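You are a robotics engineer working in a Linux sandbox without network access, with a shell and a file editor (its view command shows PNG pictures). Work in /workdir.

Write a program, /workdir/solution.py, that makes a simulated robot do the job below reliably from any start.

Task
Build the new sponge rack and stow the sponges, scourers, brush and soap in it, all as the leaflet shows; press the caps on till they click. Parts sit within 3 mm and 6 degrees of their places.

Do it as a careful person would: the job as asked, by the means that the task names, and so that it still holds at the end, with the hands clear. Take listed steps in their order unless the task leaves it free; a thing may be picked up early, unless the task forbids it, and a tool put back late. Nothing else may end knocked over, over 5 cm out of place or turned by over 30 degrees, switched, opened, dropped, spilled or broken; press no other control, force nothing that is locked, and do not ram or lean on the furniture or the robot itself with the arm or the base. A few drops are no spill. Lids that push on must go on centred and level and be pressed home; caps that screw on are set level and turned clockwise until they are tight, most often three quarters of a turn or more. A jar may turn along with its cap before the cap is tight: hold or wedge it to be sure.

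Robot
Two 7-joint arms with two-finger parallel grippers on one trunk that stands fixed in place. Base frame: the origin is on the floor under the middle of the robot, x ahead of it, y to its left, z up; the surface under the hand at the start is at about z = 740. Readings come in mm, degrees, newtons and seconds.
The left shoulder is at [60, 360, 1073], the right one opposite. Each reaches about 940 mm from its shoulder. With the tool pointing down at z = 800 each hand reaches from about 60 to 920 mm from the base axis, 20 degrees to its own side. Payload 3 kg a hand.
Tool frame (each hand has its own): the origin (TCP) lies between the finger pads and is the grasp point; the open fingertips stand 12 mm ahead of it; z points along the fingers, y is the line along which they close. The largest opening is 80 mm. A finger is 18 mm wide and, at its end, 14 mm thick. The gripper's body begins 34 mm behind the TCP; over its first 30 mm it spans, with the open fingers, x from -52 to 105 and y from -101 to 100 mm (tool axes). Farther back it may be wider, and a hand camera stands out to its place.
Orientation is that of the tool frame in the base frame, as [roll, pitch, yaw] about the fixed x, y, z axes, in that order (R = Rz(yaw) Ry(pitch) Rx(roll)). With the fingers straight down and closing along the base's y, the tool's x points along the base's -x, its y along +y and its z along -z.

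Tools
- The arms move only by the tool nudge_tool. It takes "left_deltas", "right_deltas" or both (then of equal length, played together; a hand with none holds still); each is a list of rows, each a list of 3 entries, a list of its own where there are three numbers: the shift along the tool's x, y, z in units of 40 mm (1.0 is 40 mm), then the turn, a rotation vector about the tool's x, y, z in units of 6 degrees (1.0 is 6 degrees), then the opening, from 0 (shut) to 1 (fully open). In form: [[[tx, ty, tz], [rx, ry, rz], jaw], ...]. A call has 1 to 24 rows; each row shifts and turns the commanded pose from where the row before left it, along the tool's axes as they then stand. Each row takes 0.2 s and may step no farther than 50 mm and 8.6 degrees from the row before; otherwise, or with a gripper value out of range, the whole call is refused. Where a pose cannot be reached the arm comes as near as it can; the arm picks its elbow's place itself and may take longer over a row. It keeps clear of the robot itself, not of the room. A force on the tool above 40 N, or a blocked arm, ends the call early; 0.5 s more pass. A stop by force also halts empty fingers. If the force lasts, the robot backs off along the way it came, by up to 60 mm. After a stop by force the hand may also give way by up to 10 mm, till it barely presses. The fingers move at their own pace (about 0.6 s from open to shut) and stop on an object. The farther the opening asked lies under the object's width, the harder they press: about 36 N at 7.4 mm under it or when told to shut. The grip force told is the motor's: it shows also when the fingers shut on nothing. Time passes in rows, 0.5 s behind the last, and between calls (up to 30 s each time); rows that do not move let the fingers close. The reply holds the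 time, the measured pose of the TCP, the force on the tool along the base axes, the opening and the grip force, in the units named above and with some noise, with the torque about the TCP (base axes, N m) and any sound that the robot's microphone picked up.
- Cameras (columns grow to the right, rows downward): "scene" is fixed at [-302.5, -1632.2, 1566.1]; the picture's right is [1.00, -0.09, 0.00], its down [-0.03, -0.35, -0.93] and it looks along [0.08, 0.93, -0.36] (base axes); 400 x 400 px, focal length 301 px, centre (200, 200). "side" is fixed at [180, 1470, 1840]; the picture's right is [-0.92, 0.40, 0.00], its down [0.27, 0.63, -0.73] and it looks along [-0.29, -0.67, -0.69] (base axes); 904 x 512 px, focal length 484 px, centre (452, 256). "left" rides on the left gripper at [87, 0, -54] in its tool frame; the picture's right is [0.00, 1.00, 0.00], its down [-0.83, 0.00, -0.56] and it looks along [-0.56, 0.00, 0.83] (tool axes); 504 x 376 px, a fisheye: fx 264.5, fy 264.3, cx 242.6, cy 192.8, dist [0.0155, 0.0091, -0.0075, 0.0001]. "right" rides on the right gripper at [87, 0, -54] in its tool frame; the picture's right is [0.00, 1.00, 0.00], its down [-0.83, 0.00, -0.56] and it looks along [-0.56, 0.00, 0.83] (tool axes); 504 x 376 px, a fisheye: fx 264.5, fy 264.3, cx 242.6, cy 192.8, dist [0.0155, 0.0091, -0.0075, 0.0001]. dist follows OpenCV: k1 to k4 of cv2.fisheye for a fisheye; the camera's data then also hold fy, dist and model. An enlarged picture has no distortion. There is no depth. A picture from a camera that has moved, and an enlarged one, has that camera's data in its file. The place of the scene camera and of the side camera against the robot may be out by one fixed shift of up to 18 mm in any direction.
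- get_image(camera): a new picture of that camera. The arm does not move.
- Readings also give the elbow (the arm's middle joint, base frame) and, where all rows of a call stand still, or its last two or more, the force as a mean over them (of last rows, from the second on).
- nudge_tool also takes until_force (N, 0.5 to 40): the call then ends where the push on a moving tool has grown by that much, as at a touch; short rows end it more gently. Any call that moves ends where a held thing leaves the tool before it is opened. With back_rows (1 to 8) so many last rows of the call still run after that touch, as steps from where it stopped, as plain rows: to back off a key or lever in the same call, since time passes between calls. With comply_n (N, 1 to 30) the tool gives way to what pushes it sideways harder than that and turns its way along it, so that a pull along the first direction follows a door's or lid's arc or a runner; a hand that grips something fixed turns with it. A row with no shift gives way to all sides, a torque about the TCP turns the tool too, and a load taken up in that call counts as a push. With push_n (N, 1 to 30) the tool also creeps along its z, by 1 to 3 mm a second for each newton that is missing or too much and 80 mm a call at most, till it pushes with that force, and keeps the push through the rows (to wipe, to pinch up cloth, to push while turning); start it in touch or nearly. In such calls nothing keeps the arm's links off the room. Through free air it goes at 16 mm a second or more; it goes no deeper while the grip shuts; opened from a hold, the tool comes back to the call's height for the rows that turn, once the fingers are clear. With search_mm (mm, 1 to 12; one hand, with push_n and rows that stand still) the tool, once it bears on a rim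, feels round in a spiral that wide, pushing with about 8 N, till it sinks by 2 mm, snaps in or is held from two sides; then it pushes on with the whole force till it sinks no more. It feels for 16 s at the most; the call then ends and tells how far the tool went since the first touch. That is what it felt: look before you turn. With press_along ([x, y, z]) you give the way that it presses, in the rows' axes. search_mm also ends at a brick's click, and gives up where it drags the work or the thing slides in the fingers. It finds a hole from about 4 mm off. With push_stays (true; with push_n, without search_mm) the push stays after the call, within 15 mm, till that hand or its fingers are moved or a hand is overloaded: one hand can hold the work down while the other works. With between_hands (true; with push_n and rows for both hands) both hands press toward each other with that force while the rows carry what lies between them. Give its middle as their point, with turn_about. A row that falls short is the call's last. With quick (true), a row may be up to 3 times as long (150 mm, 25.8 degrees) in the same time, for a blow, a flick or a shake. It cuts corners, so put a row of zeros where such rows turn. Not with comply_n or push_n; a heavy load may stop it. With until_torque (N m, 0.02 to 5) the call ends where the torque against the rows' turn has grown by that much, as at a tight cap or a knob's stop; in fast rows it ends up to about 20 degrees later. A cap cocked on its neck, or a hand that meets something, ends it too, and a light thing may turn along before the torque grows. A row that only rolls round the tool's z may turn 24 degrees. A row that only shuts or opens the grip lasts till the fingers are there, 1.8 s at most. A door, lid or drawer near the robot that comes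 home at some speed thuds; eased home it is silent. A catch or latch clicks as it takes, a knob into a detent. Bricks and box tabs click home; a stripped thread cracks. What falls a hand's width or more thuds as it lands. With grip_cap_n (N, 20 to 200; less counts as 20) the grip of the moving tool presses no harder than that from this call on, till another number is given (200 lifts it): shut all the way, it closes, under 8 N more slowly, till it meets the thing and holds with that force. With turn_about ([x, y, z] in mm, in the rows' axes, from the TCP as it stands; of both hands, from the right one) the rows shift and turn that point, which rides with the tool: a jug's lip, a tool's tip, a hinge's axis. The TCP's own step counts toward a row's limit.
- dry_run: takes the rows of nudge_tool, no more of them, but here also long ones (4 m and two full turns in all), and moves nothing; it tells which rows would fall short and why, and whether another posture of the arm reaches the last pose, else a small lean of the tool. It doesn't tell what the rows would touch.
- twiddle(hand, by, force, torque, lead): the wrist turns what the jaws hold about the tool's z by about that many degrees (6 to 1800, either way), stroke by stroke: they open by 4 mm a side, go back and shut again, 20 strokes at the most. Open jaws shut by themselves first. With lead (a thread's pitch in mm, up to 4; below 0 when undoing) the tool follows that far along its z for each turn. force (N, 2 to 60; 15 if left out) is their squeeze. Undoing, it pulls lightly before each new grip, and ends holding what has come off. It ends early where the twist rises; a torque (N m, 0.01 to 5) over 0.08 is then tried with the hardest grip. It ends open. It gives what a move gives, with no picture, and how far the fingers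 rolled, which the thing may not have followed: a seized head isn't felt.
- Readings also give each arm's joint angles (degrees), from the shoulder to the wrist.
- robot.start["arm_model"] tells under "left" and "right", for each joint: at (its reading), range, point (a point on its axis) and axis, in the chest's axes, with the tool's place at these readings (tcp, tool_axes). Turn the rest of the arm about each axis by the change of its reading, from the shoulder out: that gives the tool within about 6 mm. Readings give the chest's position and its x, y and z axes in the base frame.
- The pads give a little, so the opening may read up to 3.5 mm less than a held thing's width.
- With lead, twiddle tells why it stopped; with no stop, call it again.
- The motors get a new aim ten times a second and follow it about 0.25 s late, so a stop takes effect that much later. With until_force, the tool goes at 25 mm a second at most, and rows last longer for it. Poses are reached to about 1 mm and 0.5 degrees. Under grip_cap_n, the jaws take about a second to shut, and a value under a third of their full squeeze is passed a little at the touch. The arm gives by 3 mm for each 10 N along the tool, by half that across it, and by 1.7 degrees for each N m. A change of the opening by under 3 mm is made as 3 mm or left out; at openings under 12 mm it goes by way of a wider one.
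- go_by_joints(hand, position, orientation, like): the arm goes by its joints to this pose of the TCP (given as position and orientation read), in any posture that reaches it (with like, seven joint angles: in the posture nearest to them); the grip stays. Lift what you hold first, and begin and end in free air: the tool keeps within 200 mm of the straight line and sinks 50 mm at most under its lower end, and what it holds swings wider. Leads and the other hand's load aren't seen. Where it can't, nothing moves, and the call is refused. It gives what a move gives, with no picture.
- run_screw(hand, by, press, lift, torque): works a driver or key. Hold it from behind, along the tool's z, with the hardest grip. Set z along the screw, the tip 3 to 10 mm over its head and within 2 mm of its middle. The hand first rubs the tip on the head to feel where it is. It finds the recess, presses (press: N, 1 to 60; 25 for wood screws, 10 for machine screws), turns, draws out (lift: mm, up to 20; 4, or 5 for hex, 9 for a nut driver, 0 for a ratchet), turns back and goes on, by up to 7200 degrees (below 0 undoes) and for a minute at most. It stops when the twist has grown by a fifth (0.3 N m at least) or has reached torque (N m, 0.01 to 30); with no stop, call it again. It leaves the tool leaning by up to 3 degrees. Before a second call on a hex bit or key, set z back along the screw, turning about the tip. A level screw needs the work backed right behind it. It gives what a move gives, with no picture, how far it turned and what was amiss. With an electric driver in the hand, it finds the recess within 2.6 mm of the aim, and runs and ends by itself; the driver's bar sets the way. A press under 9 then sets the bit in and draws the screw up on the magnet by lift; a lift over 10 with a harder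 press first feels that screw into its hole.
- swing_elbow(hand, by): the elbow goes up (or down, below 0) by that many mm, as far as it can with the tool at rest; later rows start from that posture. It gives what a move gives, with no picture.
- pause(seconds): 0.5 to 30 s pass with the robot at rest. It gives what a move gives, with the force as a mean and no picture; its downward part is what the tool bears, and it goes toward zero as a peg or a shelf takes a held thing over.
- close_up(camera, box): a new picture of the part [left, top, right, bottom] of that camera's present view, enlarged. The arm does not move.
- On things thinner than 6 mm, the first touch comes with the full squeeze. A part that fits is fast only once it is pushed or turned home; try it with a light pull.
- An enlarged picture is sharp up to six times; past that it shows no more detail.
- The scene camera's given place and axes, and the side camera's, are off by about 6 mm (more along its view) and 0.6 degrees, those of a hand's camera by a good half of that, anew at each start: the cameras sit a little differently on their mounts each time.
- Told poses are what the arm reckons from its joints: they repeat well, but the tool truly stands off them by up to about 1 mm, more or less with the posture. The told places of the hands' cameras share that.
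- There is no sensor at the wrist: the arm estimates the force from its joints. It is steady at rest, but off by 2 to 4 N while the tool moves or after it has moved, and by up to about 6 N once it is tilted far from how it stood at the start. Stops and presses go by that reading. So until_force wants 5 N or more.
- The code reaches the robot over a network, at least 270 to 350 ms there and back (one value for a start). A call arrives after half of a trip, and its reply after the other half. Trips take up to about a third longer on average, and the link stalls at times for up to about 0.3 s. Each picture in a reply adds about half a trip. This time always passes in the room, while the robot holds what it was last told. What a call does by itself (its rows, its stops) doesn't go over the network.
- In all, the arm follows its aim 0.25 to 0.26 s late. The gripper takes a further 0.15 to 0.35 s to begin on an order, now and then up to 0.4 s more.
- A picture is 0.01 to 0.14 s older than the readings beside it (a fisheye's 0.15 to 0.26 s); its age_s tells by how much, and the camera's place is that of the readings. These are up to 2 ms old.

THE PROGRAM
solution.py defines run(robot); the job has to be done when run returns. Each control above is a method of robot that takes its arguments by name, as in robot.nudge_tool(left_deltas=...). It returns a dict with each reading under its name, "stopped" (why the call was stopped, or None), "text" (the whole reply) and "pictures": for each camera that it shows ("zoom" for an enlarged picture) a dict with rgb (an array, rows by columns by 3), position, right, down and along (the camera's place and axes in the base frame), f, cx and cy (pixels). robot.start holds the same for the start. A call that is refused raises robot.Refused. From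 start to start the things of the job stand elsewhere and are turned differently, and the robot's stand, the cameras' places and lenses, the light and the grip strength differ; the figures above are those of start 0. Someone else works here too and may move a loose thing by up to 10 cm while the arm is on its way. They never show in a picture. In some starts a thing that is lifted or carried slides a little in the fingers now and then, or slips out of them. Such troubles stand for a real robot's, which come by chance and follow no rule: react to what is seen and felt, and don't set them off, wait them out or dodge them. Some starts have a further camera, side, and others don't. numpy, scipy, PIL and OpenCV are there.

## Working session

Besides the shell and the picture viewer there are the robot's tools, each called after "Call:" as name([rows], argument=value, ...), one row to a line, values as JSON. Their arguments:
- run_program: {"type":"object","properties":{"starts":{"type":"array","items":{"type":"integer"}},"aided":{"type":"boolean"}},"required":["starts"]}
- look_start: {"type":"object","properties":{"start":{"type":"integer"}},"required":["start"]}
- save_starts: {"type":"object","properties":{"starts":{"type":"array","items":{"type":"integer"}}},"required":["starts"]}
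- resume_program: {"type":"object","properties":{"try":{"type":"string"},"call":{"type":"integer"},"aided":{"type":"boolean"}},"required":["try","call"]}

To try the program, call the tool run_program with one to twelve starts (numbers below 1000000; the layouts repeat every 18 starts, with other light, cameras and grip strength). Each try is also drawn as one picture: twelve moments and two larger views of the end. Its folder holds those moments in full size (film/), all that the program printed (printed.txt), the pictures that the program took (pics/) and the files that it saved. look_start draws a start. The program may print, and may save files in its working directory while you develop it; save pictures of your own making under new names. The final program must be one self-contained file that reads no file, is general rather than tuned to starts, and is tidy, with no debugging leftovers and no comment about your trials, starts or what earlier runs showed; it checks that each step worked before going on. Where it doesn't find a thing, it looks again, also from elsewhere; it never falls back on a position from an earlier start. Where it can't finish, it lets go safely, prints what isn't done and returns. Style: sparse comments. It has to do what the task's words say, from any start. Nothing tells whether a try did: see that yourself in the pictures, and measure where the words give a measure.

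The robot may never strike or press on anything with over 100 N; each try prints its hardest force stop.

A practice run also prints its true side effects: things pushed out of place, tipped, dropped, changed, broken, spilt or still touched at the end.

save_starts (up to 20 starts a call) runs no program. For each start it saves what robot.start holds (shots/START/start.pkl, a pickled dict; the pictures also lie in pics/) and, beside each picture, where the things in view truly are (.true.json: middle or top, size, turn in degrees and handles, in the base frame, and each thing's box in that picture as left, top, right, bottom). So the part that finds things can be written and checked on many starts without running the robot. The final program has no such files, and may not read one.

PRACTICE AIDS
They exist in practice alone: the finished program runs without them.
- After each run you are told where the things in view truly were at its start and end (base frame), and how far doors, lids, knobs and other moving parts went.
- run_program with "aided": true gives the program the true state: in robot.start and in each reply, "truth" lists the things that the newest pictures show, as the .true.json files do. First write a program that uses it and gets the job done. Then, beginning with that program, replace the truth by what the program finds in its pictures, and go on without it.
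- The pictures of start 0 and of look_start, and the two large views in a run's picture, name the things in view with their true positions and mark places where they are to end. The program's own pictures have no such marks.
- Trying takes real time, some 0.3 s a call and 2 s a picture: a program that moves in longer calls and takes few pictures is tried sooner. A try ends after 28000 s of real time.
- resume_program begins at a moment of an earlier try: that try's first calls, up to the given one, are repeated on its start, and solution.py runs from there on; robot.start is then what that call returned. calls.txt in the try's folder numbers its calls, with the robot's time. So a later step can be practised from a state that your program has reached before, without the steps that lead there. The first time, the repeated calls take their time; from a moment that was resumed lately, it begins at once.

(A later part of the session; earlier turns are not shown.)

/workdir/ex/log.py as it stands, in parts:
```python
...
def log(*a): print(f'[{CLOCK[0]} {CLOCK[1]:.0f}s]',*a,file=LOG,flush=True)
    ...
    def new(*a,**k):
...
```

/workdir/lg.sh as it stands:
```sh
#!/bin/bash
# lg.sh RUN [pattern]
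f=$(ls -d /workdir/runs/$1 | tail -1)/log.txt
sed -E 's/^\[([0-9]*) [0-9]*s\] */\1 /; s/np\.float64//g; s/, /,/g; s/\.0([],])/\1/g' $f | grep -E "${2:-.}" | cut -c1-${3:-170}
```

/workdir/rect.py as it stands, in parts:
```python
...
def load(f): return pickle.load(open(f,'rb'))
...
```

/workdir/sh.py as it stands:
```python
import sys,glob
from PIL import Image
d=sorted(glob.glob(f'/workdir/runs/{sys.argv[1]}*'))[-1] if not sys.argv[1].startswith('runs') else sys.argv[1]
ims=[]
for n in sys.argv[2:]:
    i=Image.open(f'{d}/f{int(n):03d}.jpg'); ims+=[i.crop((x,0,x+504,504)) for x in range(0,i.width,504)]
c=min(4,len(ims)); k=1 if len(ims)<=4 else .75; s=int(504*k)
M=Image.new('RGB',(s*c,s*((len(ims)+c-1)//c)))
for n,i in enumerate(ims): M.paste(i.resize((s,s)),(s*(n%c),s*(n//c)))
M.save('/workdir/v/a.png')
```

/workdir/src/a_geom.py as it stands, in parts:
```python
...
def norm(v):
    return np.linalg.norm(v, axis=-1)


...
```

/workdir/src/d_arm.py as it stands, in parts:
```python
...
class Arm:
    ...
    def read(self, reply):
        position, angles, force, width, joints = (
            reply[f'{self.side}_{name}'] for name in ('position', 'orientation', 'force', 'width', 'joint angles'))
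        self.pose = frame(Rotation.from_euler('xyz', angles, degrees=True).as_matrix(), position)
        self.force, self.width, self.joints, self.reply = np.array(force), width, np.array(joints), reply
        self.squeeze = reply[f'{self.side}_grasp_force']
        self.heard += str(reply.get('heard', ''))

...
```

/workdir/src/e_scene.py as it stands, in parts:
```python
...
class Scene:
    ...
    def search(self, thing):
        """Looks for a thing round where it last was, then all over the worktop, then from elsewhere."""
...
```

Call:
run_program(starts=[7,8,9,10,13,14], aided=true)

```text
start 7: the program ran to its end; ended at 1891 s after 845 calls; force stops 0; side effects: none; picture: runs/021_start7/film.png
truly, at the start (base frame, mm): rack base middle [575.0, 150.0, 753.0], turned -90.0 degrees; drip pan middle [373.0, 137.0, 758.0], turned -89.0 degrees; sponge basket middle [501.0, 374.0, 765.0], turned -2.0 degrees; brush basket middle [513.0, 595.0, 764.0], turned -39.0 degrees; short post middle [446.0, 183.0, 786.0], turned -89.0 degrees; tall post middle [446.0, 243.0, 804.0], turned -89.0 degrees; short post middle [447.0, 93.0, 786.0], turned -89.0 degrees; tall post middle [448.0, 33.0, 804.0], turned -89.0 degrees; yellow dish sponge middle [450.0, -100.0, 764.0], turned -87.0 degrees; green dish sponge middle [553.0, -305.0, 762.0], turned 84.0 degrees; red dish sponge middle [450.0, -220.0, 762.0], turned -88.0 degrees; blue dish sponge middle [554.0, -153.0, 761.0], turned 90.0 degrees; soap dispenser middle [698.0, -139.0, 791.0], turned -139.0 degrees; pot brush middle [358.0, -218.0, 778.0], turned 101.0 degrees; wire scourer middle [718.0, -253.0, 757.0], turned 133.0 degrees; wire scourer middle [627.0, -160.0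, 767.0], turned -90.0 degrees
truly, at the end (base frame, mm): rack base middle [575.0, 150.0, 753.0], turned -90.0 degrees; drip pan middle [575.0, 150.0, 755.0], turned -90.0 degrees; sponge basket middle [575.0, 150.0, 786.0], turned -90.0 degrees; brush basket middle [575.0, 149.0, 884.0], turned -90.0 degrees; short post middle [575.0, 284.0, 783.0], turned -89.0 degrees; tall post middle [575.0, 283.0, 855.0], turned -88.0 degrees; short post middle [575.0, 16.0, 783.0], turned -87.0 degrees; tall post middle [575.0, 15.0, 855.0], turned -92.0 degrees; yellow dish sponge middle [577.0, 206.0, 788.0], turned -90.0 degrees; green dish sponge middle [575.0, 210.0, 816.0], turned 90.0 degrees; red dish sponge middle [576.0, 92.0, 786.0], turned -90.0 degrees; blue dish sponge middle [576.0, 92.0, 809.0], turned 90.0 degrees; soap dispenser middle [576.0, 236.0, 923.0], turned -90.0 degrees; pot brush middle [575.0, 178.0, 900.0], turned 100.0 degrees; wire scourer middle [575.0, 64.0, 889.0], turned 162.0 degrees; wire scourer middle [576.0, 119.0, 889.0], turned -75.0 degrees
The rack is built and filled.

start 8: the program ran to its end; ended at 1801 s after 743 calls; force stops 3, the hardest at 41 N; side effects: none; picture: runs/021_start8/film.png
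truly, at the start (base frame, mm): rack base middle [525.0, 200.0, 753.0], turned -90.0 degrees; drip pan middle [332.0, 200.0, 758.0], turned -90.0 degrees; sponge basket middle [460.0, 443.0, 765.0], turned 1.0 degrees; brush basket middle [475.0, 640.0, 764.0], turned 157.0 degrees; short post middle [406.0, 245.0, 786.0], turned -90.0 degrees; tall post middle [406.0, 305.0, 804.0], turned -90.0 degrees; short post middle [406.0, 155.0, 786.0], turned -90.0 degrees; tall post middle [406.0, 95.0, 804.0], turned -90.0 degrees; yellow dish sponge middle [400.0, -50.0, 764.0], turned -87.0 degrees; green dish sponge middle [490.0, -170.0, 764.0], turned -92.0 degrees; red dish sponge middle [413.0, -261.0, 759.0], turned -94.0 degrees; blue dish sponge middle [490.0, -50.0, 761.0], turned -93.0 degrees; soap dispenser middle [658.0, -60.0, 791.0], turned 111.0 degrees; pot brush middle [419.0, -139.0, 778.0], turned -128.0 degrees; wire scourer middle [663.0, -178.0, 757.0], turned -21.0 degrees; wire scourer middle [577.0, -110.0, 767.0], turned -90.0 degrees
truly, at the end (base frame, mm): rack base middle [525.0, 200.0, 753.0], turned -90.0 degrees; drip pan middle [525.0, 199.0, 755.0], turned -90.0 degrees; sponge basket middle [525.0, 200.0, 786.0], turned 90.0 degrees; brush basket middle [526.0, 200.0, 884.0], turned 90.0 degrees; short post middle [525.0, 334.0, 783.0], turned -88.0 degrees; tall post middle [525.0, 334.0, 855.0], turned -94.0 degrees; short post middle [525.0, 66.0, 783.0], turned -92.0 degrees; tall post middle [526.0, 66.0, 855.0], turned -90.0 degrees; yellow dish sponge middle [526.0, 258.0, 788.0], turned -90.0 degrees; green dish sponge middle [526.0, 258.0, 816.0], turned -90.0 degrees; red dish sponge middle [526.0, 140.0, 786.0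], turned -89.0 degrees; blue dish sponge middle [526.0, 142.0, 809.0], turned -90.0 degrees; soap dispenser middle [658.0, -60.0, 791.0], turned 111.0 degrees; pot brush middle [399.0, -48.0, 771.0], turned -75.0 degrees; wire scourer middle [663.0, -178.0, 757.0], turned -21.0 degrees; wire scourer middle [577.0, -110.0, 767.0], turned -90.0 degrees
the left arm was stopped: stopped in row 1 (left hand): the force on the tool passed its limit at 41 N (the readings are from after the stop); the commanded pose is now the measured one; trying again
the left arm was stopped: stopped in row 9 (left hand): the force on the tool passed its limit at 40 N (the readings are from after the stop); the commanded pose is now the measured one; trying again
the fingers do not get down to the cap; trying again
no hand can bring the cap to its place; trying again
no hand can bring the cap to its place; trying again
no hand can bring the cap to its place; trying again
no hand can bring the cap to its place; trying again
no hand can bring the cap to its place; trying again
no hand can bring the cap to its place; trying again
no hand can bring the cap to its place; trying again
Cannot go on: the cap will not go into its place
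Not done: the cap is not in the rack; the scourer is not in the rack; the scourer is not in the rack; the brush is not in the rack; the soap is not in the rack

start 9: the program ran to its end; ended at 2133 s after 948 calls; force stops 0; side effects: none; picture: runs/021_start9/film.png
truly, at the start (base frame, mm): rack base middle [511.0, 213.0, 753.0], turned -90.0 degrees; drip pan middle [331.0, 215.0, 758.0], turned -91.0 degrees; sponge basket middle [453.0, 472.0, 765.0], turned -1.0 degrees; brush basket middle [455.0, 596.0, 765.0], turned -1.0 degrees; short post middle [405.0, 259.0, 786.0], turned -91.0 degrees; tall post middle [405.0, 319.0, 804.0], turned -91.0 degrees; short post middle [404.0, 169.0, 786.0], turned -91.0 degrees; tall post middle [404.0, 109.0, 804.0], turned -91.0 degrees; yellow dish sponge middle [400.0, -50.0, 764.0], turned -87.0 degrees; green dish sponge middle [490.0, -170.0, 764.0], turned -92.0 degrees; red dish sponge middle [400.0, -170.0, 762.0], turned -88.0 degrees; blue dish sponge middle [490.0, -50.0, 761.0], turned -93.0 degrees; soap dispenser middle [651.0, -113.0, 791.0], turned -149.0 degrees; pot brush middle [327.0, -144.0, 778.0], turned -124.0 degrees; wire scourer middle [669.0, -203.0, 757.0], turned -103.0 degrees; wire scourer middle [577.0, -110.0, 767.0], turned -90.0 degrees
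truly, at the end (base frame, mm): rack base middle [511.0, 213.0, 753.0], turned -90.0 degrees; drip pan middle [513.0, 214.0, 755.0], turned -90.0 degrees; sponge basket middle [512.0, 213.0, 786.0], turned -90.0 degrees; brush basket middle [512.0, 214.0, 884.0], turned -90.0 degrees; short post middle [511.0, 347.0, 783.0], turned -91.0 degrees; tall post middle [511.0, 347.0, 855.0], turned -95.0 degrees; short post middle [512.0, 80.0, 783.0], turned -89.0 degrees; tall post middle [512.0, 80.0, 855.0], turned -89.0 degrees; yellow dish sponge middle [514.0, 271.0, 788.0], turned -90.0 degrees; green dish sponge middle [512.0, 270.0, 816.0], turned -89.0 degrees; red dish sponge middle [511.0, 155.0, 786.0], turned -90.0 degrees; blue dish sponge middle [512.0, 156.0, 809.0], turned -90.0 degrees; soap dispenser middle [513.0, 300.0, 923.0], turned -89.0 degrees; pot brush middle [510.0, 242.0, 900.0], turned -126.0 degrees; wire scourer middle [513.0, 127.0, 889.0], turned -90.0 degrees; wire scourer middle [511.0, 183.0, 889.0], turned -30.0 degrees
the right arm was stopped: stopped in row 6 (right hand): the held thing left the tool; the commanded pose is now the measured one; trying again
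the right arm was stopped: stopped in row 8 (right hand): the held thing left the tool; the commanded pose is now the measured one; trying again
Not done: the yellow sponge sits off its place

start 10: the program ran to its end; ended at 2137 s after 971 calls; force stops 1, the hardest at 43 N; side effects: none; picture: runs/021_start10/film.png
truly, at the start (base frame, mm): rack base middle [511.0, 247.0, 753.0], turned -91.0 degrees; drip pan middle [311.0, 224.0, 758.0], turned -95.0 degrees; sponge basket middle [438.0, 491.0, 765.0], turned -2.0 degrees; brush basket middle [440.0, 649.0, 765.0], turned -6.0 degrees; short post middle [406.0, 295.0, 786.0], turned -90.0 degrees; tall post middle [406.0, 355.0, 804.0], turned -90.0 degrees; short post middle [406.0, 205.0, 786.0], turned -90.0 degrees; tall post middle [406.0, 145.0, 804.0], turned -90.0 degrees; yellow dish sponge middle [400.0, 0.0, 764.0], turned -87.0 degrees; green dish sponge middle [490.0, -120.0, 764.0], turned -92.0 degrees; red dish sponge middle [400.0, -120.0, 762.0], turned -88.0 degrees; blue dish sponge middle [490.0, 0.0, 761.0], turned -93.0 degrees; soap dispenser middle [577.0, -150.0, 801.0], turned -90.0 degrees; pot brush middle [300.0, -211.0, 773.0], turned -126.0 degrees; wire scourer middle [650.0, -2.0, 757.0], turned 173.0 degrees; wire scourer middle [631.0, -81.0, 761.0], turned -165.0 degrees
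truly, at the end (base frame, mm): rack base middle [511.0, 247.0, 753.0], turned -91.0 degrees; drip pan middle [512.0, 245.0, 755.0], turned -91.0 degrees; sponge basket middle [512.0, 246.0, 786.0], turned 89.0 degrees; brush basket middle [512.0, 246.0, 884.0], turned -91.0 degrees; short post middle [515.0, 380.0, 783.0], turned -89.0 degrees; tall post middle [515.0, 380.0, 855.0], turned -92.0 degrees; short post middle [508.0, 113.0, 783.0], turned -91.0 degrees; tall post middle [508.0, 112.0, 855.0], turned -93.0 degrees; yellow dish sponge middle [513.0, 303.0, 788.0], turned -92.0 degrees; green dish sponge middle [513.0, 304.0, 816.0], turned -92.0 degrees; red dish sponge middle [510.0, 189.0, 786.0], turned -91.0 degrees; blue dish sponge middle [510.0, 189.0, 809.0], turned -91.0 degrees; soap dispenser middle [514.0, 334.0, 923.0], turned -92.0 degrees; pot brush middle [513.0, 278.0, 900.0], turned -131.0 degrees; wire scourer middle [510.0, 218.0, 889.0], turned 171.0 degrees; wire scourer middle [509.0, 159.0, 889.0], turned -166.0 degrees
no clear way for the left arm; trying again
The rack is built and filled.

start 13: the program ran to its end; ended at 2021 s after 732 calls; force stops 0; side effects: none; picture: runs/021_start13/film.png
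truly, at the start (base frame, mm): rack base middle [630.0, 113.0, 753.0], turned -89.0 degrees; drip pan middle [433.0, 109.0, 758.0], turned -92.0 degrees; sponge basket middle [570.0, 347.0, 765.0], turned 0.0 degrees; brush basket middle [596.0, 538.0, 765.0], turned 35.0 degrees; short post middle [508.0, 152.0, 786.0], turned -92.0 degrees; tall post middle [510.0, 212.0, 804.0], turned -92.0 degrees; short post middle [505.0, 62.0, 786.0], turned -92.0 degrees; tall post middle [503.0, 2.0, 804.0], turned -92.0 degrees; yellow dish sponge middle [475.0, -172.0, 764.0], turned 159.0 degrees; green dish sponge middle [590.0, -270.0, 764.0], turned -92.0 degrees; red dish sponge middle [435.0, -274.0, 762.0], turned -174.0 degrees; blue dish sponge middle [590.0, -150.0, 761.0], turned -93.0 degrees; soap dispenser middle [743.0, -153.0, 791.0], turned 120.0 degrees; pot brush middle [376.0, -202.0, 773.0], turned 150.0 degrees; wire scourer middle [672.0, -226.0, 767.0], turned -94.0 degrees; wire scourer middle [750.0, -300.0, 757.0], turned 147.0 degrees
truly, at the end (base frame, mm): rack base middle [630.0, 113.0, 753.0], turned -89.0 degrees; drip pan middle [631.0, 114.0, 755.0], turned 91.0 degrees; sponge basket middle [630.0, 113.0, 786.0], turned -89.0 degrees; brush basket middle [630.0, 113.0, 884.0], turned 91.0 degrees; short post middle [627.0, 247.0, 783.0], turned -89.0 degrees; tall post middle [627.0, 247.0, 855.0], turned -93.0 degrees; short post middle [633.0, -21.0, 783.0], turned -93.0 degrees; tall post middle [633.0, -21.0, 855.0], turned -91.0 degrees; yellow dish sponge middle [629.0, 171.0, 788.0], turned 91.0 degrees; green dish sponge middle [628.0, 172.0, 816.0], turned -89.0 degrees; red dish sponge middle [631.0, 54.0, 786.0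], turned 91.0 degrees; blue dish sponge middle [632.0, 54.0, 809.0], turned -89.0 degrees; soap dispenser middle [743.0, -153.0, 791.0], turned 120.0 degrees; pot brush middle [376.0, -202.0, 773.0], turned 150.0 degrees; wire scourer middle [672.0, -226.0, 767.0], turned -94.0 degrees; wire scourer middle [750.0, -300.0, 757.0], turned 147.0 degrees
the fingers have no proper hold of the green sponge; trying again
no hand can bring the cap to its place; trying again
no hand can bring the cap to its place; trying again
no hand can bring the cap to its place; trying again
no hand can bring the cap to its place; trying again
no hand can bring the cap to its place; trying again
no hand can bring the cap to its place; trying again
no hand can bring the cap to its place; trying again
no hand can bring the cap to its place; trying again
no hand can bring the cap to its place; trying again
Cannot go on: the cap will not go into its place
Not done: the cap is not in the rack; the scourer is not in the rack; the scourer is not in the rack; the brush is not in the rack; the soap is not in the rack

start 14: the program ran to its end; ended at 1327 s after 571 calls; force stops 0; side effects: none; picture: runs/021_start14/film.png
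truly, at the start (base frame, mm): rack base middle [579.0, 149.0, 753.0], turned -89.0 degrees; drip pan middle [355.0, 200.0, 758.0], turned -91.0 degrees; sponge basket middle [429.0, 401.0, 765.0], turned 172.0 degrees; brush basket middle [498.0, 533.0, 765.0], turned -3.0 degrees; short post middle [463.0, 201.0, 786.0], turned -88.0 degrees; tall post middle [461.0, 261.0, 804.0], turned -88.0 degrees; short post middle [466.0, 111.0, 786.0], turned -88.0 degrees; tall post middle [468.0, 51.0, 804.0], turned -88.0 degrees; yellow dish sponge middle [450.0, -100.0, 764.0], turned -87.0 degrees; green dish sponge middle [526.0, -220.0, 764.0], turned -150.0 degrees; red dish sponge middle [389.0, -299.0, 761.0], turned -117.0 degrees; blue dish sponge middle [540.0, -100.0, 761.0], turned -93.0 degrees; soap dispenser middle [703.0, -195.0, 791.0], turned 113.0 degrees; pot brush middle [329.0, -196.0, 774.0], turned -148.0 degrees; wire scourer middle [627.0, -121.0, 767.0], turned 102.0 degrees; wire scourer middle [700.0, -97.0, 757.0], turned 7.0 degrees
truly, at the end (base frame, mm): rack base middle [579.0, 149.0, 753.0], turned -89.0 degrees; drip pan middle [580.0, 151.0, 755.0], turned 92.0 degrees; sponge basket middle [580.0, 150.0, 786.0], turned 91.0 degrees; brush basket middle [498.0, 533.0, 765.0], turned -3.0 degrees; short post middle [576.0, 283.0, 783.0], turned -88.0 degrees; tall post middle [461.0, 261.0, 804.0], turned -88.0 degrees; short post middle [583.0, 16.0, 783.0], turned -89.0 degrees; tall post middle [468.0, 51.0, 804.0], turned -88.0 degrees; yellow dish sponge middle [581.0, 207.0, 788.0], turned -89.0 degrees; green dish sponge middle [579.0, 209.0, 816.0], turned -89.0 degrees; red dish sponge middle [582.0, 91.0, 786.0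], turned -88.0 degrees; blue dish sponge middle [540.0, -99.0, 761.0], turned -93.0 degrees; soap dispenser middle [703.0, -195.0, 791.0], turned 113.0 degrees; pot brush middle [329.0, -196.0, 774.0], turned -148.0 degrees; wire scourer middle [627.0, -121.0, 767.0], turned 102.0 degrees; wire scourer middle [700.0, -97.0, 757.0], turned 7.0 degrees
ed in row 3 (left hand): the held thing left the tool; the commanded pose is now the measured one; trying again
the left arm was stopped: stopped in row 3 (left hand): the held thing left the tool; the commanded pose is now the measured one; trying again
the left arm was stopped: stopped in row 3 (left hand): the held thing left the tool; the commanded pose is now the measured one; trying again
the left arm was stopped: stopped in row 3 (left hand): the held thing left the tool; the commanded pose is now the measured one; trying again
the left arm was stopped: stopped in row 3 (left hand): the held thing left the tool; the commanded pose is now the measured one; trying again
the left arm was stopped: stopped in row 3 (left hand): the held thing left the tool; the commanded pose is now the measured one; trying again
the left arm was stopped: stopped in row 3 (left hand): the held thing left the tool; the commanded pose is now the measured one; trying again
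the left arm was stopped: stopped in row 3 (left hand): the held thing left the tool; the commanded pose is now the measured one; trying again
the left arm was stopped: stopped in row 3 (left hand): the held thing left the tool; the commanded pose is now the measured one; trying again
the left arm was stopped: stopped in row 3 (left hand): the held thing left the tool; the commanded pose is now the measured one; trying again
the left arm was stopped: stopped in row 3 (left hand): the held thing left the tool; the commanded pose is now the measured one; trying again
the left arm was stopped: stopped in row 3 (left hand): the held thing left the tool; the commanded pose is now the measured one; trying again
the left arm was stopped: stopped in row 3 (left hand): the held thing left the tool; the commanded pose is now the measured one; trying again
the left arm was stopped: stopped in row 3 (left hand): the held thing left the tool; the commanded pose is now the measured one; trying again
the left arm was stopped: stopped in row 3 (left hand): the held thing left the tool; the commanded pose is now the measured one; trying again
Cannot go on: the blue sponge will not go into its place
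Not done: the blue sponge is not in the rack; the tall post is not in the rack; the tall post is not in the rack; the brush basket is not in the rack; the cap is not in the rack; the cap is not in the rack; the scourer is not in the rack; the scourer is not in the rack; the brush is not in the rack; the soap is not in the rack
```

```bash
cd /workdir; sort -k4 -n -t' ' mem.log | tail -1; echo == 14; ./lg.sh 021_start14 | sed -n '/advance blue sponge 0/,$p' | cut -c1-140 | head -24; n=$(./lg.sh 021_start14 'picked' | tail -1 | cut -d' ' -f1); echo == 13;  ./lg.sh 021_start13 'cap|plan.*s$' | grep -v STOCK | cut -c1-140| tail -32 | head -22; ./lg.sh 021_start13 STOCK 1500 | sed 's/.*mats/mats/'
```

```text
22:25 Mem: 3984 1656 2037 13 522 2327
== 14
529 == advance blue sponge 0
529 plan blue sponge left  slant 0->0 yaw -94->-89 grip [-10,-0,19] open 66 59 goal [581.4,92.3,796.6,91.3,0] 1.6s
533 refine sponge basket [579.9,149.9,769.7,91.3,0] 0.50 [-0.2,-0.4,-0.3] f93
537 refine blue sponge [540,-99.1,748.2,86.4,0] 0.79 [-0.4,0.8,-0.8] f94
537 plan blue sponge left  slant 0->0 yaw -94->-89 grip [-10,-0,19] open 66 59 goal [581.2,91.9,796.5,91.3,0] 1.7s
540 refine blue sponge [539.4,-98.9,749.3,86.2,0] 0.92 [-0.6,0.3,1.1] f95
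540 refine blue sponge [539.8,-99,748.7,86.3,0] 0.87 [0.4,-0.2,-0.6] f96
543 fit blue sponge 0.84 [-0.6,-0,0] [-0,-0,-0.1] f97
545 left in row 2 (left hand): the held thing left the tool; the commanded pose i  [538.7,-109.2,770.6] [-0.1,1.4,-1] 41.0
546 left in row 3 (left hand): the held thing left the tool; the commanded pose i  [538.7,-109.2,770.6] [-0.1,1.3,-0.9] 41.0
547 left in row 2 (left hand): the held thing left the tool; the commanded pose i  [538.7,-109.2,770.6] [-0.2,1.4,-0.9] 41.0
548 left in row 4 (left hand): the held thing left the tool; the commanded pose i  [539.6,-109,793.6] [0.1,2.7,-3.2] 41.0
548 TROUBLE in pick the left arm was stopped: stopped in row 4 (left hand): the held thing left the tool; the commanded pose is now the meas
549 left in row 3 (left hand): the held thing left the tool; the commanded pose i  [538.6,-109,812.3] [1.1,2.5,-2.3] 41.0
549 TROUBLE in recover the left arm was stopped: stopped in row 3 (left hand): the held thing left the tool; the commanded pose is now the m
550 left in row 3 (left hand): the held thing left the tool; the commanded pose i  [538.6,-109,812.2] [1,2.5,-2.2] 41.0
550 TROUBLE in recover the left arm was stopped: stopped in row 3 (left hand): the held thing left the tool; the commanded pose is now the m
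551 left in row 3 (left hand): the held thing left the tool; the commanded pose i  [538.6,-109,812.2] [1,2.6,-2.2] 41.0
551 TROUBLE in recover the left arm was stopped: stopped in row 3 (left hand): the held thing left the tool; the commanded pose is now the m
552 left in row 3 (left hand): the held thing left the tool; the commanded pose i  [538.6,-109,812.2] [1,2.5,-2.2] 41.0
552 TROUBLE in recover the left arm was stopped: stopped in row 3 (left hand): the held thing left the tool; the commanded pose is now the m
553 left in row 3 (left hand): the held thing left the tool; the commanded pose i  [538.6,-109,812.2] [1.1,2.5,-2.1] 41.0
553 TROUBLE in recover the left arm was stopped: stopped in row 3 (left hand): the held thing left the tool; the commanded pose is now the m
554 left in row 3 (left hand): the held thing left the tool; the commanded pose i  [538.6,-109,812.2] [1.1,2.5,-2.2] 41.0
== 13
674 TROUBLE in advance no hand can bring the cap to its place
674 == advance cap 3
674 NO plan 33s
683 refine cap [409.5,-380.4,759.4,-32.9,180] 0.58 [-0.4,0.4,0.2] f129
683 NO plan 37s
683 TROUBLE in advance no hand can bring the cap to its place
683 == advance cap 4
683 NO plan 37s
693 refine cap [409.6,-380.5,759.3,-32.7,180] 0.58 [0.1,-0.2,-0.2] f131
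693 NO plan 38s
693 TROUBLE in advance no hand can bring the cap to its place
693 == advance cap 5
693 NO plan 37s
702 refine cap [409.8,-380.5,759.3,-32.6,180] 0.58 [0.2,0.1,0] f133
702 NO plan 35s
702 TROUBLE in advance no hand can bring the cap to its place
702 == advance cap 6
702 NO plan 36s
712 refine cap [409.7,-380.3,758.7,-32.6,180] 0.57 [-0.1,0.1,-0.6] f135
712 NO plan 31s
712 TROUBLE in advance no hand can bring the cap to its place
712 == advance cap 7
mats [([460.3,107.9,750,88.3,0],[150,74]),([555,-209,750,90,0],[129,159]),([569,409,750,0,0],[159,125])] cpu 127
```

```bash
cd /workdir; echo == 8; ./lg.sh 021_start8 'cand cap|refine cap' | head -5;  ./lg.sh 021_start8 STOCK 1500 | sed 's/.*mats/mats/'; ./lg.sh 021_start8 | sed -n '/advance cap 0/,$p' | cut -c1-150 | head -75
```

```text
== 8
141 cand cap [[307.9,-83.5,748.7,1.1,0.9],[443.5,39.4,741.3,2.9,8.1],[427.3,-97.1,757,-110,87.8]] 5s
147 refine cap [308.9,-83.7,748.6,1,0] 0.93 [0.8,-0.3,-0.1] f8
147 cand cap [[443.5,39.4,741.3,2.9,8.1],[450.5,36.2,753.9,49.8,74.2]] 5s
151 refine cap [439,30.1,750,-26.7,90] 0.88 [1.3,-0.3,-1.1] f9
594 refine cap [309.3,-81.9,748.5,0.2,0] 0.94 [0.4,1.8,-0.1] f110
mats [([360,200,750,90,0],[150,74]),([454,-110,750,90,0],[130,158]),([456.7,504.5,750,1.3,0],[159,125])] cpu 126
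586 == advance cap 0
586 plan cap left  slant 0->0 yaw -89->-90 grip [0,0,16] open 49 27 goal [525,334,896.6,0,0] 2.3s
590 refine tall post [524.7,334.6,798.6,1.4,0] 0.75 [-0.3,0.5,-0.1] f109
594 refine cap [309.3,-81.9,748.5,0.2,0] 0.94 [0.4,1.8,-0.1] f110
594 plan cap left  slant 0->0 yaw -75->-75 grip [-0,0,16] open 49 27 goal [524.7,334.6,896.6,0,0] 2.3s
597 left in row 1 (left hand): the force on the tool passed its limit at 41 N (th  [311.1,-84.5,817.1] [-1.6,0.3,-1.5] 80.0
597 TROUBLE in pick the left arm was stopped: stopped in row 1 (left hand): the force on the tool passed its limit at 41 N (the readings are from afte
597 == advance cap 0
597 plan cap left  slant 0->0 yaw -45->-90 grip [-0,0,16] open 29 27 goal [525.7,66.4,896.5,-45,0] 1.9s
602 refine tall post [525.2,66.4,798.7,0,0] 0.74 [-0.5,-0,0.1] f111
609 refine cap [308.7,-82.8,748.3,-0.1,0] 0.94 [-0.6,-0.9,-0.2] f112
609 plan cap left  slant 0->0 yaw -45->-45 grip [-0,0,16] open 29 27 goal [525.2,66.4,896.6,0,0] 1.8s
610 left in row 9 (left hand): the force on the tool passed its limit at 40 N (th  [310.6,-83.6,816.2] [-0.3,1.9,0.3] 80.0
610 TROUBLE in pick the left arm was stopped: stopped in row 9 (left hand): the force on the tool passed its limit at 40 N (the readings are from afte
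610 == advance cap 1
610 plan cap left  slant 0->0 yaw -105->-90 grip [0,0,16] open 29 27 goal [524.7,334.6,896.6,15,0] 2.4s
615 refine tall post [524.7,334.4,798.8,1.5,0] 0.73 [0,-0.1,0.2] f113
615 rearrange left [54,-1,-50,126,0,70,-177]
617 rearranged left [4,-14,-1,130,-0,64,-176]
621 refine cap [309.3,-81.9,748.4,-0.1,0] 0.88 [0.6,0.9,0] f114
621 plan cap left  slant 0->0 yaw -105->-90 grip [0,0,16] open 29 27 goal [524.7,334.4,896.7,15,0] 2.5s
624 refine cap [309.2,-80.5,749.9,0.2,0] 0.95 [-0,1.4,1.5] f115
624 refine cap [309.3,-81.4,749.1,0.1,0] 0.89 [0.1,-0.9,-0.8] f116
627 left in row 6 (left hand): the force on the tool changed by as much as was as  [308.6,-81.4,795.7] [-1.7,-0.7,-0.8] 29.4
627 TROUBLE in pick the fingers do not get down to the cap
628 == advance cap 1
628 plan cap left  slant 0->0 yaw -15->-15 grip [-0,0,16] open 29 27 goal [525.2,66.4,896.6,0,0] 2.3s
632 refine tall post [525.4,66.5,798.4,0.2,0] 0.74 [0.2,0.1,-0.4] f117
636 refine cap [309.4,-82.4,748.1,-0.1,0] 0.86 [0.1,-1,-1] f118
636 plan cap left  slant 0->0 yaw -15->-15 grip [-0,0,16] open 29 27 goal [525.4,66.5,896.4,0,0] 1.8s
639 refine cap [307.1,-81.9,749.6,-1.1,0] 0.98 [-2.3,0.5,1.5] f119
639 refine cap [309,-82.4,747.7,-0.3,0] 0.78 [1.9,-0.4,-1.9] f120
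642 fit cap 0.80 [-0.1,0.1,0.1] [-0,-0,-0] f121
646 picked width 21.1 28.2
647 TRUE pot brush in tool [-38.1,23.9,31] est [-0,-0,5.7] -115.0 0
647 grip cap [0.79] best 0.79 [-0.5,0.2,1.1] [-0.1,-0.5,-0] f122
649 TRUE tall post in tool [-1,-1.7,101.7] est [-0,0,5.7] -90.0 0
649 grip cap [0.7] best 0.70 [-0.3,0,1] [-0.1,-0.3,-0] f123
652 release [-2.   1.2  5.9] width 21.1 thing [525.8,66.4,898,0.1,0.3]
656 == advance cap 2
661 refine cap [525.7,66.3,897.9,0.1,0] 0.93 [-0.2,-0,-0.1] f124
661 SITS cap [0.2,-0.2] 1.5 0.0
665 left in row 11 (left hand): the force on the tool changed by as much as was a {'heard': 'snap'} [526.1,66.6,931.3] [-0.5,0.2,0.5] 0.0
668 PRESSED True
668 == advance cap 2
668 plan cap left DETOUR slant 0->1 yaw 63->-90 grip [-6,-6,11] open 25 27 goal [442.4,-0.6,760.6,-180,90] 5.2s
672 refine tall post [524.8,334.1,798.8,1.6,0] 0.75 [0,-0.3,-0] f125
678 refine cap [438.3,31.4,748.7,-26.4,90] 0.77 [-0.7,1.4,-1.2] f126
678 NO plan 2s
678 TROUBLE in advance no hand can bring the cap to its place
678 == advance cap 3
678 NO plan 2s
683 refine tall post [524.7,333.9,798.8,1.6,0] 0.81 [-0.1,-0.2,0.1] f127
683 rearrange left [74,-33,-73,138,-21,54,-74]
685 rearranged left [3,-16,-1,131,-1,64,-88]
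691 refine cap [438.4,31.4,748.7,-26.4,90] 0.77 [0.1,-0.1,0] f128
691 NO plan 2s
691 TROUBLE in advance no hand can bring the cap to its place
691 == advance cap 4
691 NO plan 2s
696 refine tall post [524.8,334.2,798.3,1.8,0] 0.70 [0.1,0.3,-0.6] f129
701 refine cap [438.5,31.5,748.9,-26.4,90] 0.77 [0.1,0.1,0.2] f130
701 NO plan 2s
701 TROUBLE in advance no hand can bring the cap to its place
701 == advance cap 5
701 NO plan 2s
706 refine tall post [524.7,334.1,798.6,1.8,0] 0.75 [-0.1,-0.1,0.3] f131
711 refine cap [438.5,31.3,748.8,-26.4,90] 0.77 [-0,-0.2,-0.1] f132
711 NO plan 3s
711 TROUBLE in advance no hand can bring the cap to its place
711 == advance cap 6
711 NO plan 2s
715 refine tall post [524.7,334.2,798.4,1.9,0] 0.74 [-0,0.1,-0.1] f133
717 rearrange left [-15,23,54,135,-57,40,114]
719 rearranged left [33,-9,5,124,0,64,68]
```

```bash
cd /workdir; sed -n '/^54[2-9] /p' runs/021_start14/joints.txt | cut -d']' -f1,4-; for r in runs/021*; do grep -h 'picked width' $r/log.txt | cut -d']' -f2 | awk '$3>38{printf "%s/%s ",$3,$4}'; echo; done; python - <<'E'
import pickle,glob,re
import numpy as np
last=None
L=open('runs/021_start8/log.txt').read()
for f in sorted(glob.glob('runs/021_start8/t*.pkl')):
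    T=pickle.load(open(f,'rb')); T=T['things'] if isinstance(T,dict) else T
    for t in T:
        if t['name']=='pot brush' and (last is None or np.linalg.norm(np.subtract(t['centre'],last))>2):
            last=t['centre']; n=int(f[-7:-4]); print(n,t['centre'],t.get('tilt'),re.search(r'.* f%d\n'%n,L)[0][:90].strip())
print(T[0])
E
./lg.sh 021_start9 'TROUB|MISS|SITS.*sponge|SEARCH|SLID|DETOUR|plan.*sponge' 130 | head -40; ./lg.sh 021_start13 | grep -B4 -A2 'no proper' | cut -c1-140
```

```text
542 nudge_tool left [538.9, -109.2, 766.6] [-0.4, 0.2, -0.5] 65.9 0.1
544 nudge_tool left [539.1, -109.3, 767.4] [-0.9, 0.5, 0.8] 41.0 2.6
545 nudge_tool left [538.7, -109.2, 770.6] [-0.1, 1.4, -1.0] 41.0 2.6
546 nudge_tool left [538.7, -109.2, 770.6] [-0.1, 1.3, -0.9] 41.0 1.7
547 nudge_tool left [538.7, -109.2, 770.6] [-0.2, 1.4, -0.9] 41.0 3.0
548 nudge_tool left [539.6, -109.0, 793.6] [0.1, 2.7, -3.2] 41.0 2.4
549 nudge_tool left [538.6, -109.0, 812.3] [1.1, 2.5, -2.3] 41.0 2.6
40.8/3.0 41.5/3.3 41.5/2.9 41.1/3.5 
41.5/3.1 40.5/3.5 41.8/3.4 41.5/2.8 
40.0/2.1 41.4/2.2 40.0/2.2 
39.7/3.6 41.6/3.1 41.6/2.9 41.9/2.9 
41.9/3.2 41.9/3.4 41.6/3.1 41.9/3.2 
40.3/3.2 40.7/3.8 41.0/3.1 40.7/3.6 
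0 [419.0, -139.0, 778.0] 0 [105 199s]  refine sponge basket [459.3, 443.5, 750.0, 1.4, 0.0] 0.74 [1.0, 0.2, 0.0] f0
70 [350.0, -67.0, 778.0] 0 [416 966s]  refine green sponge [490.1, -167.2, 749.6, 88.5, 0.0] 0.95 [-0.3, 0.8, 1.4] f7
117 [352.0, -68.0, 778.0] 0 [632 1473s]  refine tall post [525.4, 66.5, 798.4, 0.2, 0.0] 0.74 [0.2, 0.1, -0.4] f117
123 [399.0, -48.0, 771.0] 89 [649 1510s]  grip cap [0.7] best 0.70 [-0.3, 0.0, 1.0] [-0.1, -0.3, -0.0] f123
{'name': 'rack base', 'centre': [525.0, 200.0, 753.0], 'size': [300.0, 110.0, 27.0], 'yaw': -90.0, 'tilt': 0, 'foot_top_z': [740.0, 767.0]}
294 plan sponge basket left  slant 0->0 yaw 89->0 grip [-0,-0,26] open 22.4 8.4 goal [511.3,213.7,769.5,-89.6,0] 0.2s
307 plan sponge basket left  slant 0->0 yaw 89->0 grip [-0,-0,26] open 22.4 8.4 goal [511.1,213.7,769.6,-89.6,0] 0.2s
334 SITS sponge basket [1.2,0.4] 0.8 0.1
334 plan yellow sponge left  slant 0->0 yaw -87->-90 grip [0,-0,25] open 73 59 goal [512.1,272.1,773,90.2,0] 1.8s
342 plan yellow sponge left  slant 0->0 yaw -87->-90 grip [0,-0,25] open 73 59 goal [511.9,272.3,773,90.2,0] 2.0s
369 SITS yellow sponge [2.2,-0.2] 0.4 0.4
369 plan red sponge left  slant 10->10 yaw -88->-90 grip [-1,0,25] open 66 59 goal [512.3,156.3,773,90.2,0] 2.0s
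378 plan red sponge left  slant 10->10 yaw -88->-89 grip [-1,0,25] open 66 59 goal [512,156.4,773.2,90.5,0] 1.8s
403 SITS red sponge [-1,-1] 0.1 0.2
403 plan green sponge left  slant 0->0 yaw -91->-89 grip [0,-0,25] open 73 59 goal [511,272.4,801.2,90.5,0] 1.4s
411 plan green sponge left  slant 0->0 yaw -91->-90 grip [0,-0,25] open 73 59 goal [511.1,272.1,801.2,90.4,0] 1.4s
438 SITS green sponge [-1,-0.6] 0.0 1.2
438 plan blue sponge left  slant 0->0 yaw -94->-90 grip [0,-0,22] open 73 59 goal [512,156.1,797.2,90.4,0] 1.7s
448 plan blue sponge left  slant 0->0 yaw -94->-90 grip [0,-0,19] open 73 59 goal [511.6,156.1,797.2,90.5,0] 1.4s
475 SITS blue sponge [-0.3,1.1] 0.0 0.5
496 grip SLID tall post [0.95] best 0.95 [0.3,0,-3.4] [-0,-0.3,-0] f90
531 grip SLID tall post [0.93] best 0.93 [0.3,-0.3,-2.8] [-0.2,-0.3,0] f98
622 plan scourer left DETOUR slant 0->0 yaw -45->-45 grip [-0,0,23] open 57 50 goal [509.2,-127.2,750,0,0] 6.2s
631 plan scourer left DETOUR slant 0->0 yaw -45->-45 grip [-0,0,23] open 57 50 goal [509.2,-127.2,750,0,0] 6.3s
651 plan cap right DETOUR slant 15->16 yaw -270->90 grip [1,-8,9] open 29 27 goal [562.4,-30.3,760.6,-0,90] 4.2s
677 grip SLID cap [0.62] best 0.62 [-0.2,-0.7,-2.8] [-0.2,0,0] f130
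748 TROUBLE in pick the right arm was stopped: stopped in row 6 (right hand): the held thing left the tool; the commanded pose is 
749 SEARCH scourer
785 TROUBLE in advance the right arm was stopped: stopped in row 8 (right hand): the held thing left the tool; the commanded pose 
786 SEARCH brush
921 MISS cap [2.8,-0.1] 2.6 0.0
417 refine green sponge [590,-269,749.7,88.6,0] 0.84 [-0.3,-0.3,-0.5] f71
420 fit green sponge 0.96 [0.3,0.3,0] [0,0,0.1] f72
421 left in row 2 (left hand): the held thing left the tool; the commanded pose i  [590,-268.2,777.9] [0.4,-0.8,-0.2] 41.5
422 left in row 1 (left hand): the held thing left the tool; the commanded pose i  [590.1,-268,777.7] [0.3,-0.6,0.1] 51.0
423 TROUBLE in pick the fingers have no proper hold of the green sponge
424 == advance blue sponge 0
424 plan blue sponge left  slant 0->0 yaw -94->-89 grip [0,-0,19] open 66 59 goal [632,55.2,797.4,91,0] 1.8s
```

```bash
cd /workdir; cat > sits.py <<'E'
import pickle,glob,re,sys,collections,os
import numpy as np
NAMES={'scourer':'wire scourer','brush':'pot brush','soap':'soap dispenser'}
XS={'drip pan':[0],'sponge basket':[0],'brush basket':[0],'short post':[-134,134],'tall post':[-134,134],'yellow sponge':[-58],'green sponge':[-58],'red sponge':[58],'blue sponge':[58],'scourer':[87,29],'brush':[-29],'soap':[-87]}
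D=collections.defaultdict(list)
for pat in sys.argv[1:]:
  for r in sorted(glob.glob('runs/'+pat)):
    if not os.path.exists(r+'/t000.pkl'): continue
    L=open(r+'/log.txt').read().split('\n'); base=None; goal={}
    for f in sorted(glob.glob(r+'/t*.pkl'))[::10]:
        T=pickle.load(open(f,'rb')); T=T['things'] if isinstance(T,dict) else T
        base=base or next((t for t in T if t['name']=='rack base'),None)
    for i,l in enumerate(L):
        m=re.search(r'(SITS|MISS) (.*?) \[(.*?), (.*?)\]',l); p=re.search(r'refine .*?\[(.*?), (.*?),.* f(\d+)',L[i-1])
        if not m or not p or m[2]=='cap': continue
        T=pickle.load(open(f'{r}/t{int(p[3]):03d}.pkl','rb')); T=T['things'] if isinstance(T,dict) else T
        name=NAMES.get(m[2],m[2].replace(' sponge',' dish sponge')); est=np.array([float(p[1]),float(p[2])])
        c=[t for t in T if t['name']==name]
        if not c: continue
        t=min(c,key=lambda t:np.linalg.norm(t['centre'][:2]-est)); a=np.radians(base['yaw'])
        err=min((np.array(t['centre'][:2])-base['centre'][:2]-x*np.array([np.cos(a),np.sin(a)]) for x in XS[m[2]]),key=np.linalg.norm)
        if np.linalg.norm(err)<8: D['sponge' if m[2].endswith(' sponge') else 'post' if 'post' in m[2] else 'basket' if 'basket' in m[2] else m[2]].append([*err,float(m[3]),float(m[4]),*(est-t['centre'][:2])])
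for k,v in D.items():
    v=np.array(v); f=lambda a:'%s±%s'%(a.mean(0).round(1).tolist(),a.std(0).round(1).tolist())
    print('%-9s n%d true %s max %.1f | seen %s | seen-true %s | abs meas err %s'%(k,len(v),f(v[:,:2]),np.linalg.norm(v[:,:2],axis=1).max(),f(v[:,2:4]),f(v[:,2:4]-v[:,:2]),f(v[:,4:])))
E
python sits.py '017*' '019*' '021*'; python sh.py 021_start13 129; cp v/a.png v/b.png; python sh.py 021_start8 126; python -c "
from PIL import Image
a,b=Image.open('v/b.png'),Image.open('v/a.png'); M=Image.new('RGB',(a.width*2,a.height)); M.paste(a,(0,0)); M.paste(b,(a.width,0)); M.resize((1400,350)).save('v/a.png')"
```

```text
drip pan  n14 true [0.5, 0.6]±[0.9, 1.2] max 3.6 | seen [0.6, 0.6]±[1.0, 1.2] | seen-true [0.1, 0.0]±[0.6, 0.5] | abs meas err [-0.0, 0.3]±[0.6, 0.7]
post      n40 true [0.0, -0.0]±[0.6, 0.5] max 1.9 | seen [-0.2, -0.3]±[0.5, 0.5] | seen-true [-0.2, -0.2]±[0.7, 0.5] | abs meas err [-0.2, 0.1]±[0.4, 0.6]
basket    n21 true [0.3, 0.1]±[0.6, 0.3] max 1.4 | seen [0.6, 0.4]±[0.6, 0.5] | seen-true [0.2, 0.3]±[0.6, 0.6] | abs meas err [0.1, 0.4]±[0.4, 0.7]
sponge    n42 true [0.7, -0.1]±[0.9, 1.1] max 3.2 | seen [0.1, -0.2]±[0.8, 0.8] | seen-true [-0.7, -0.0]±[0.7, 0.7] | abs meas err [-0.2, 0.5]±[0.5, 0.8]
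scourer   n20 true [0.5, -0.5]±[1.0, 1.3] max 3.2 | seen [-0.4, -0.4]±[1.0, 1.2] | seen-true [-0.9, 0.0]±[0.8, 0.8] | abs meas err [-0.1, -0.1]±[0.6, 0.5]
brush     n6 true [0.2, 0.3]±[1.0, 1.2] max 2.5 | seen [-0.4, 0.3]±[1.0, 1.0] | seen-true [-0.5, -0.1]±[0.4, 0.6] | abs meas err [0.0, -0.1]±[0.6, 0.3]
soap      n7 true [2.1, -0.3]±[1.0, 0.5] max 3.5 | seen [1.1, 0.0]±[1.1, 0.4] | seen-true [-0.9, 0.3]±[0.4, 0.8] | abs meas err [-0.3, 0.3]±[0.5, 0.2]
```

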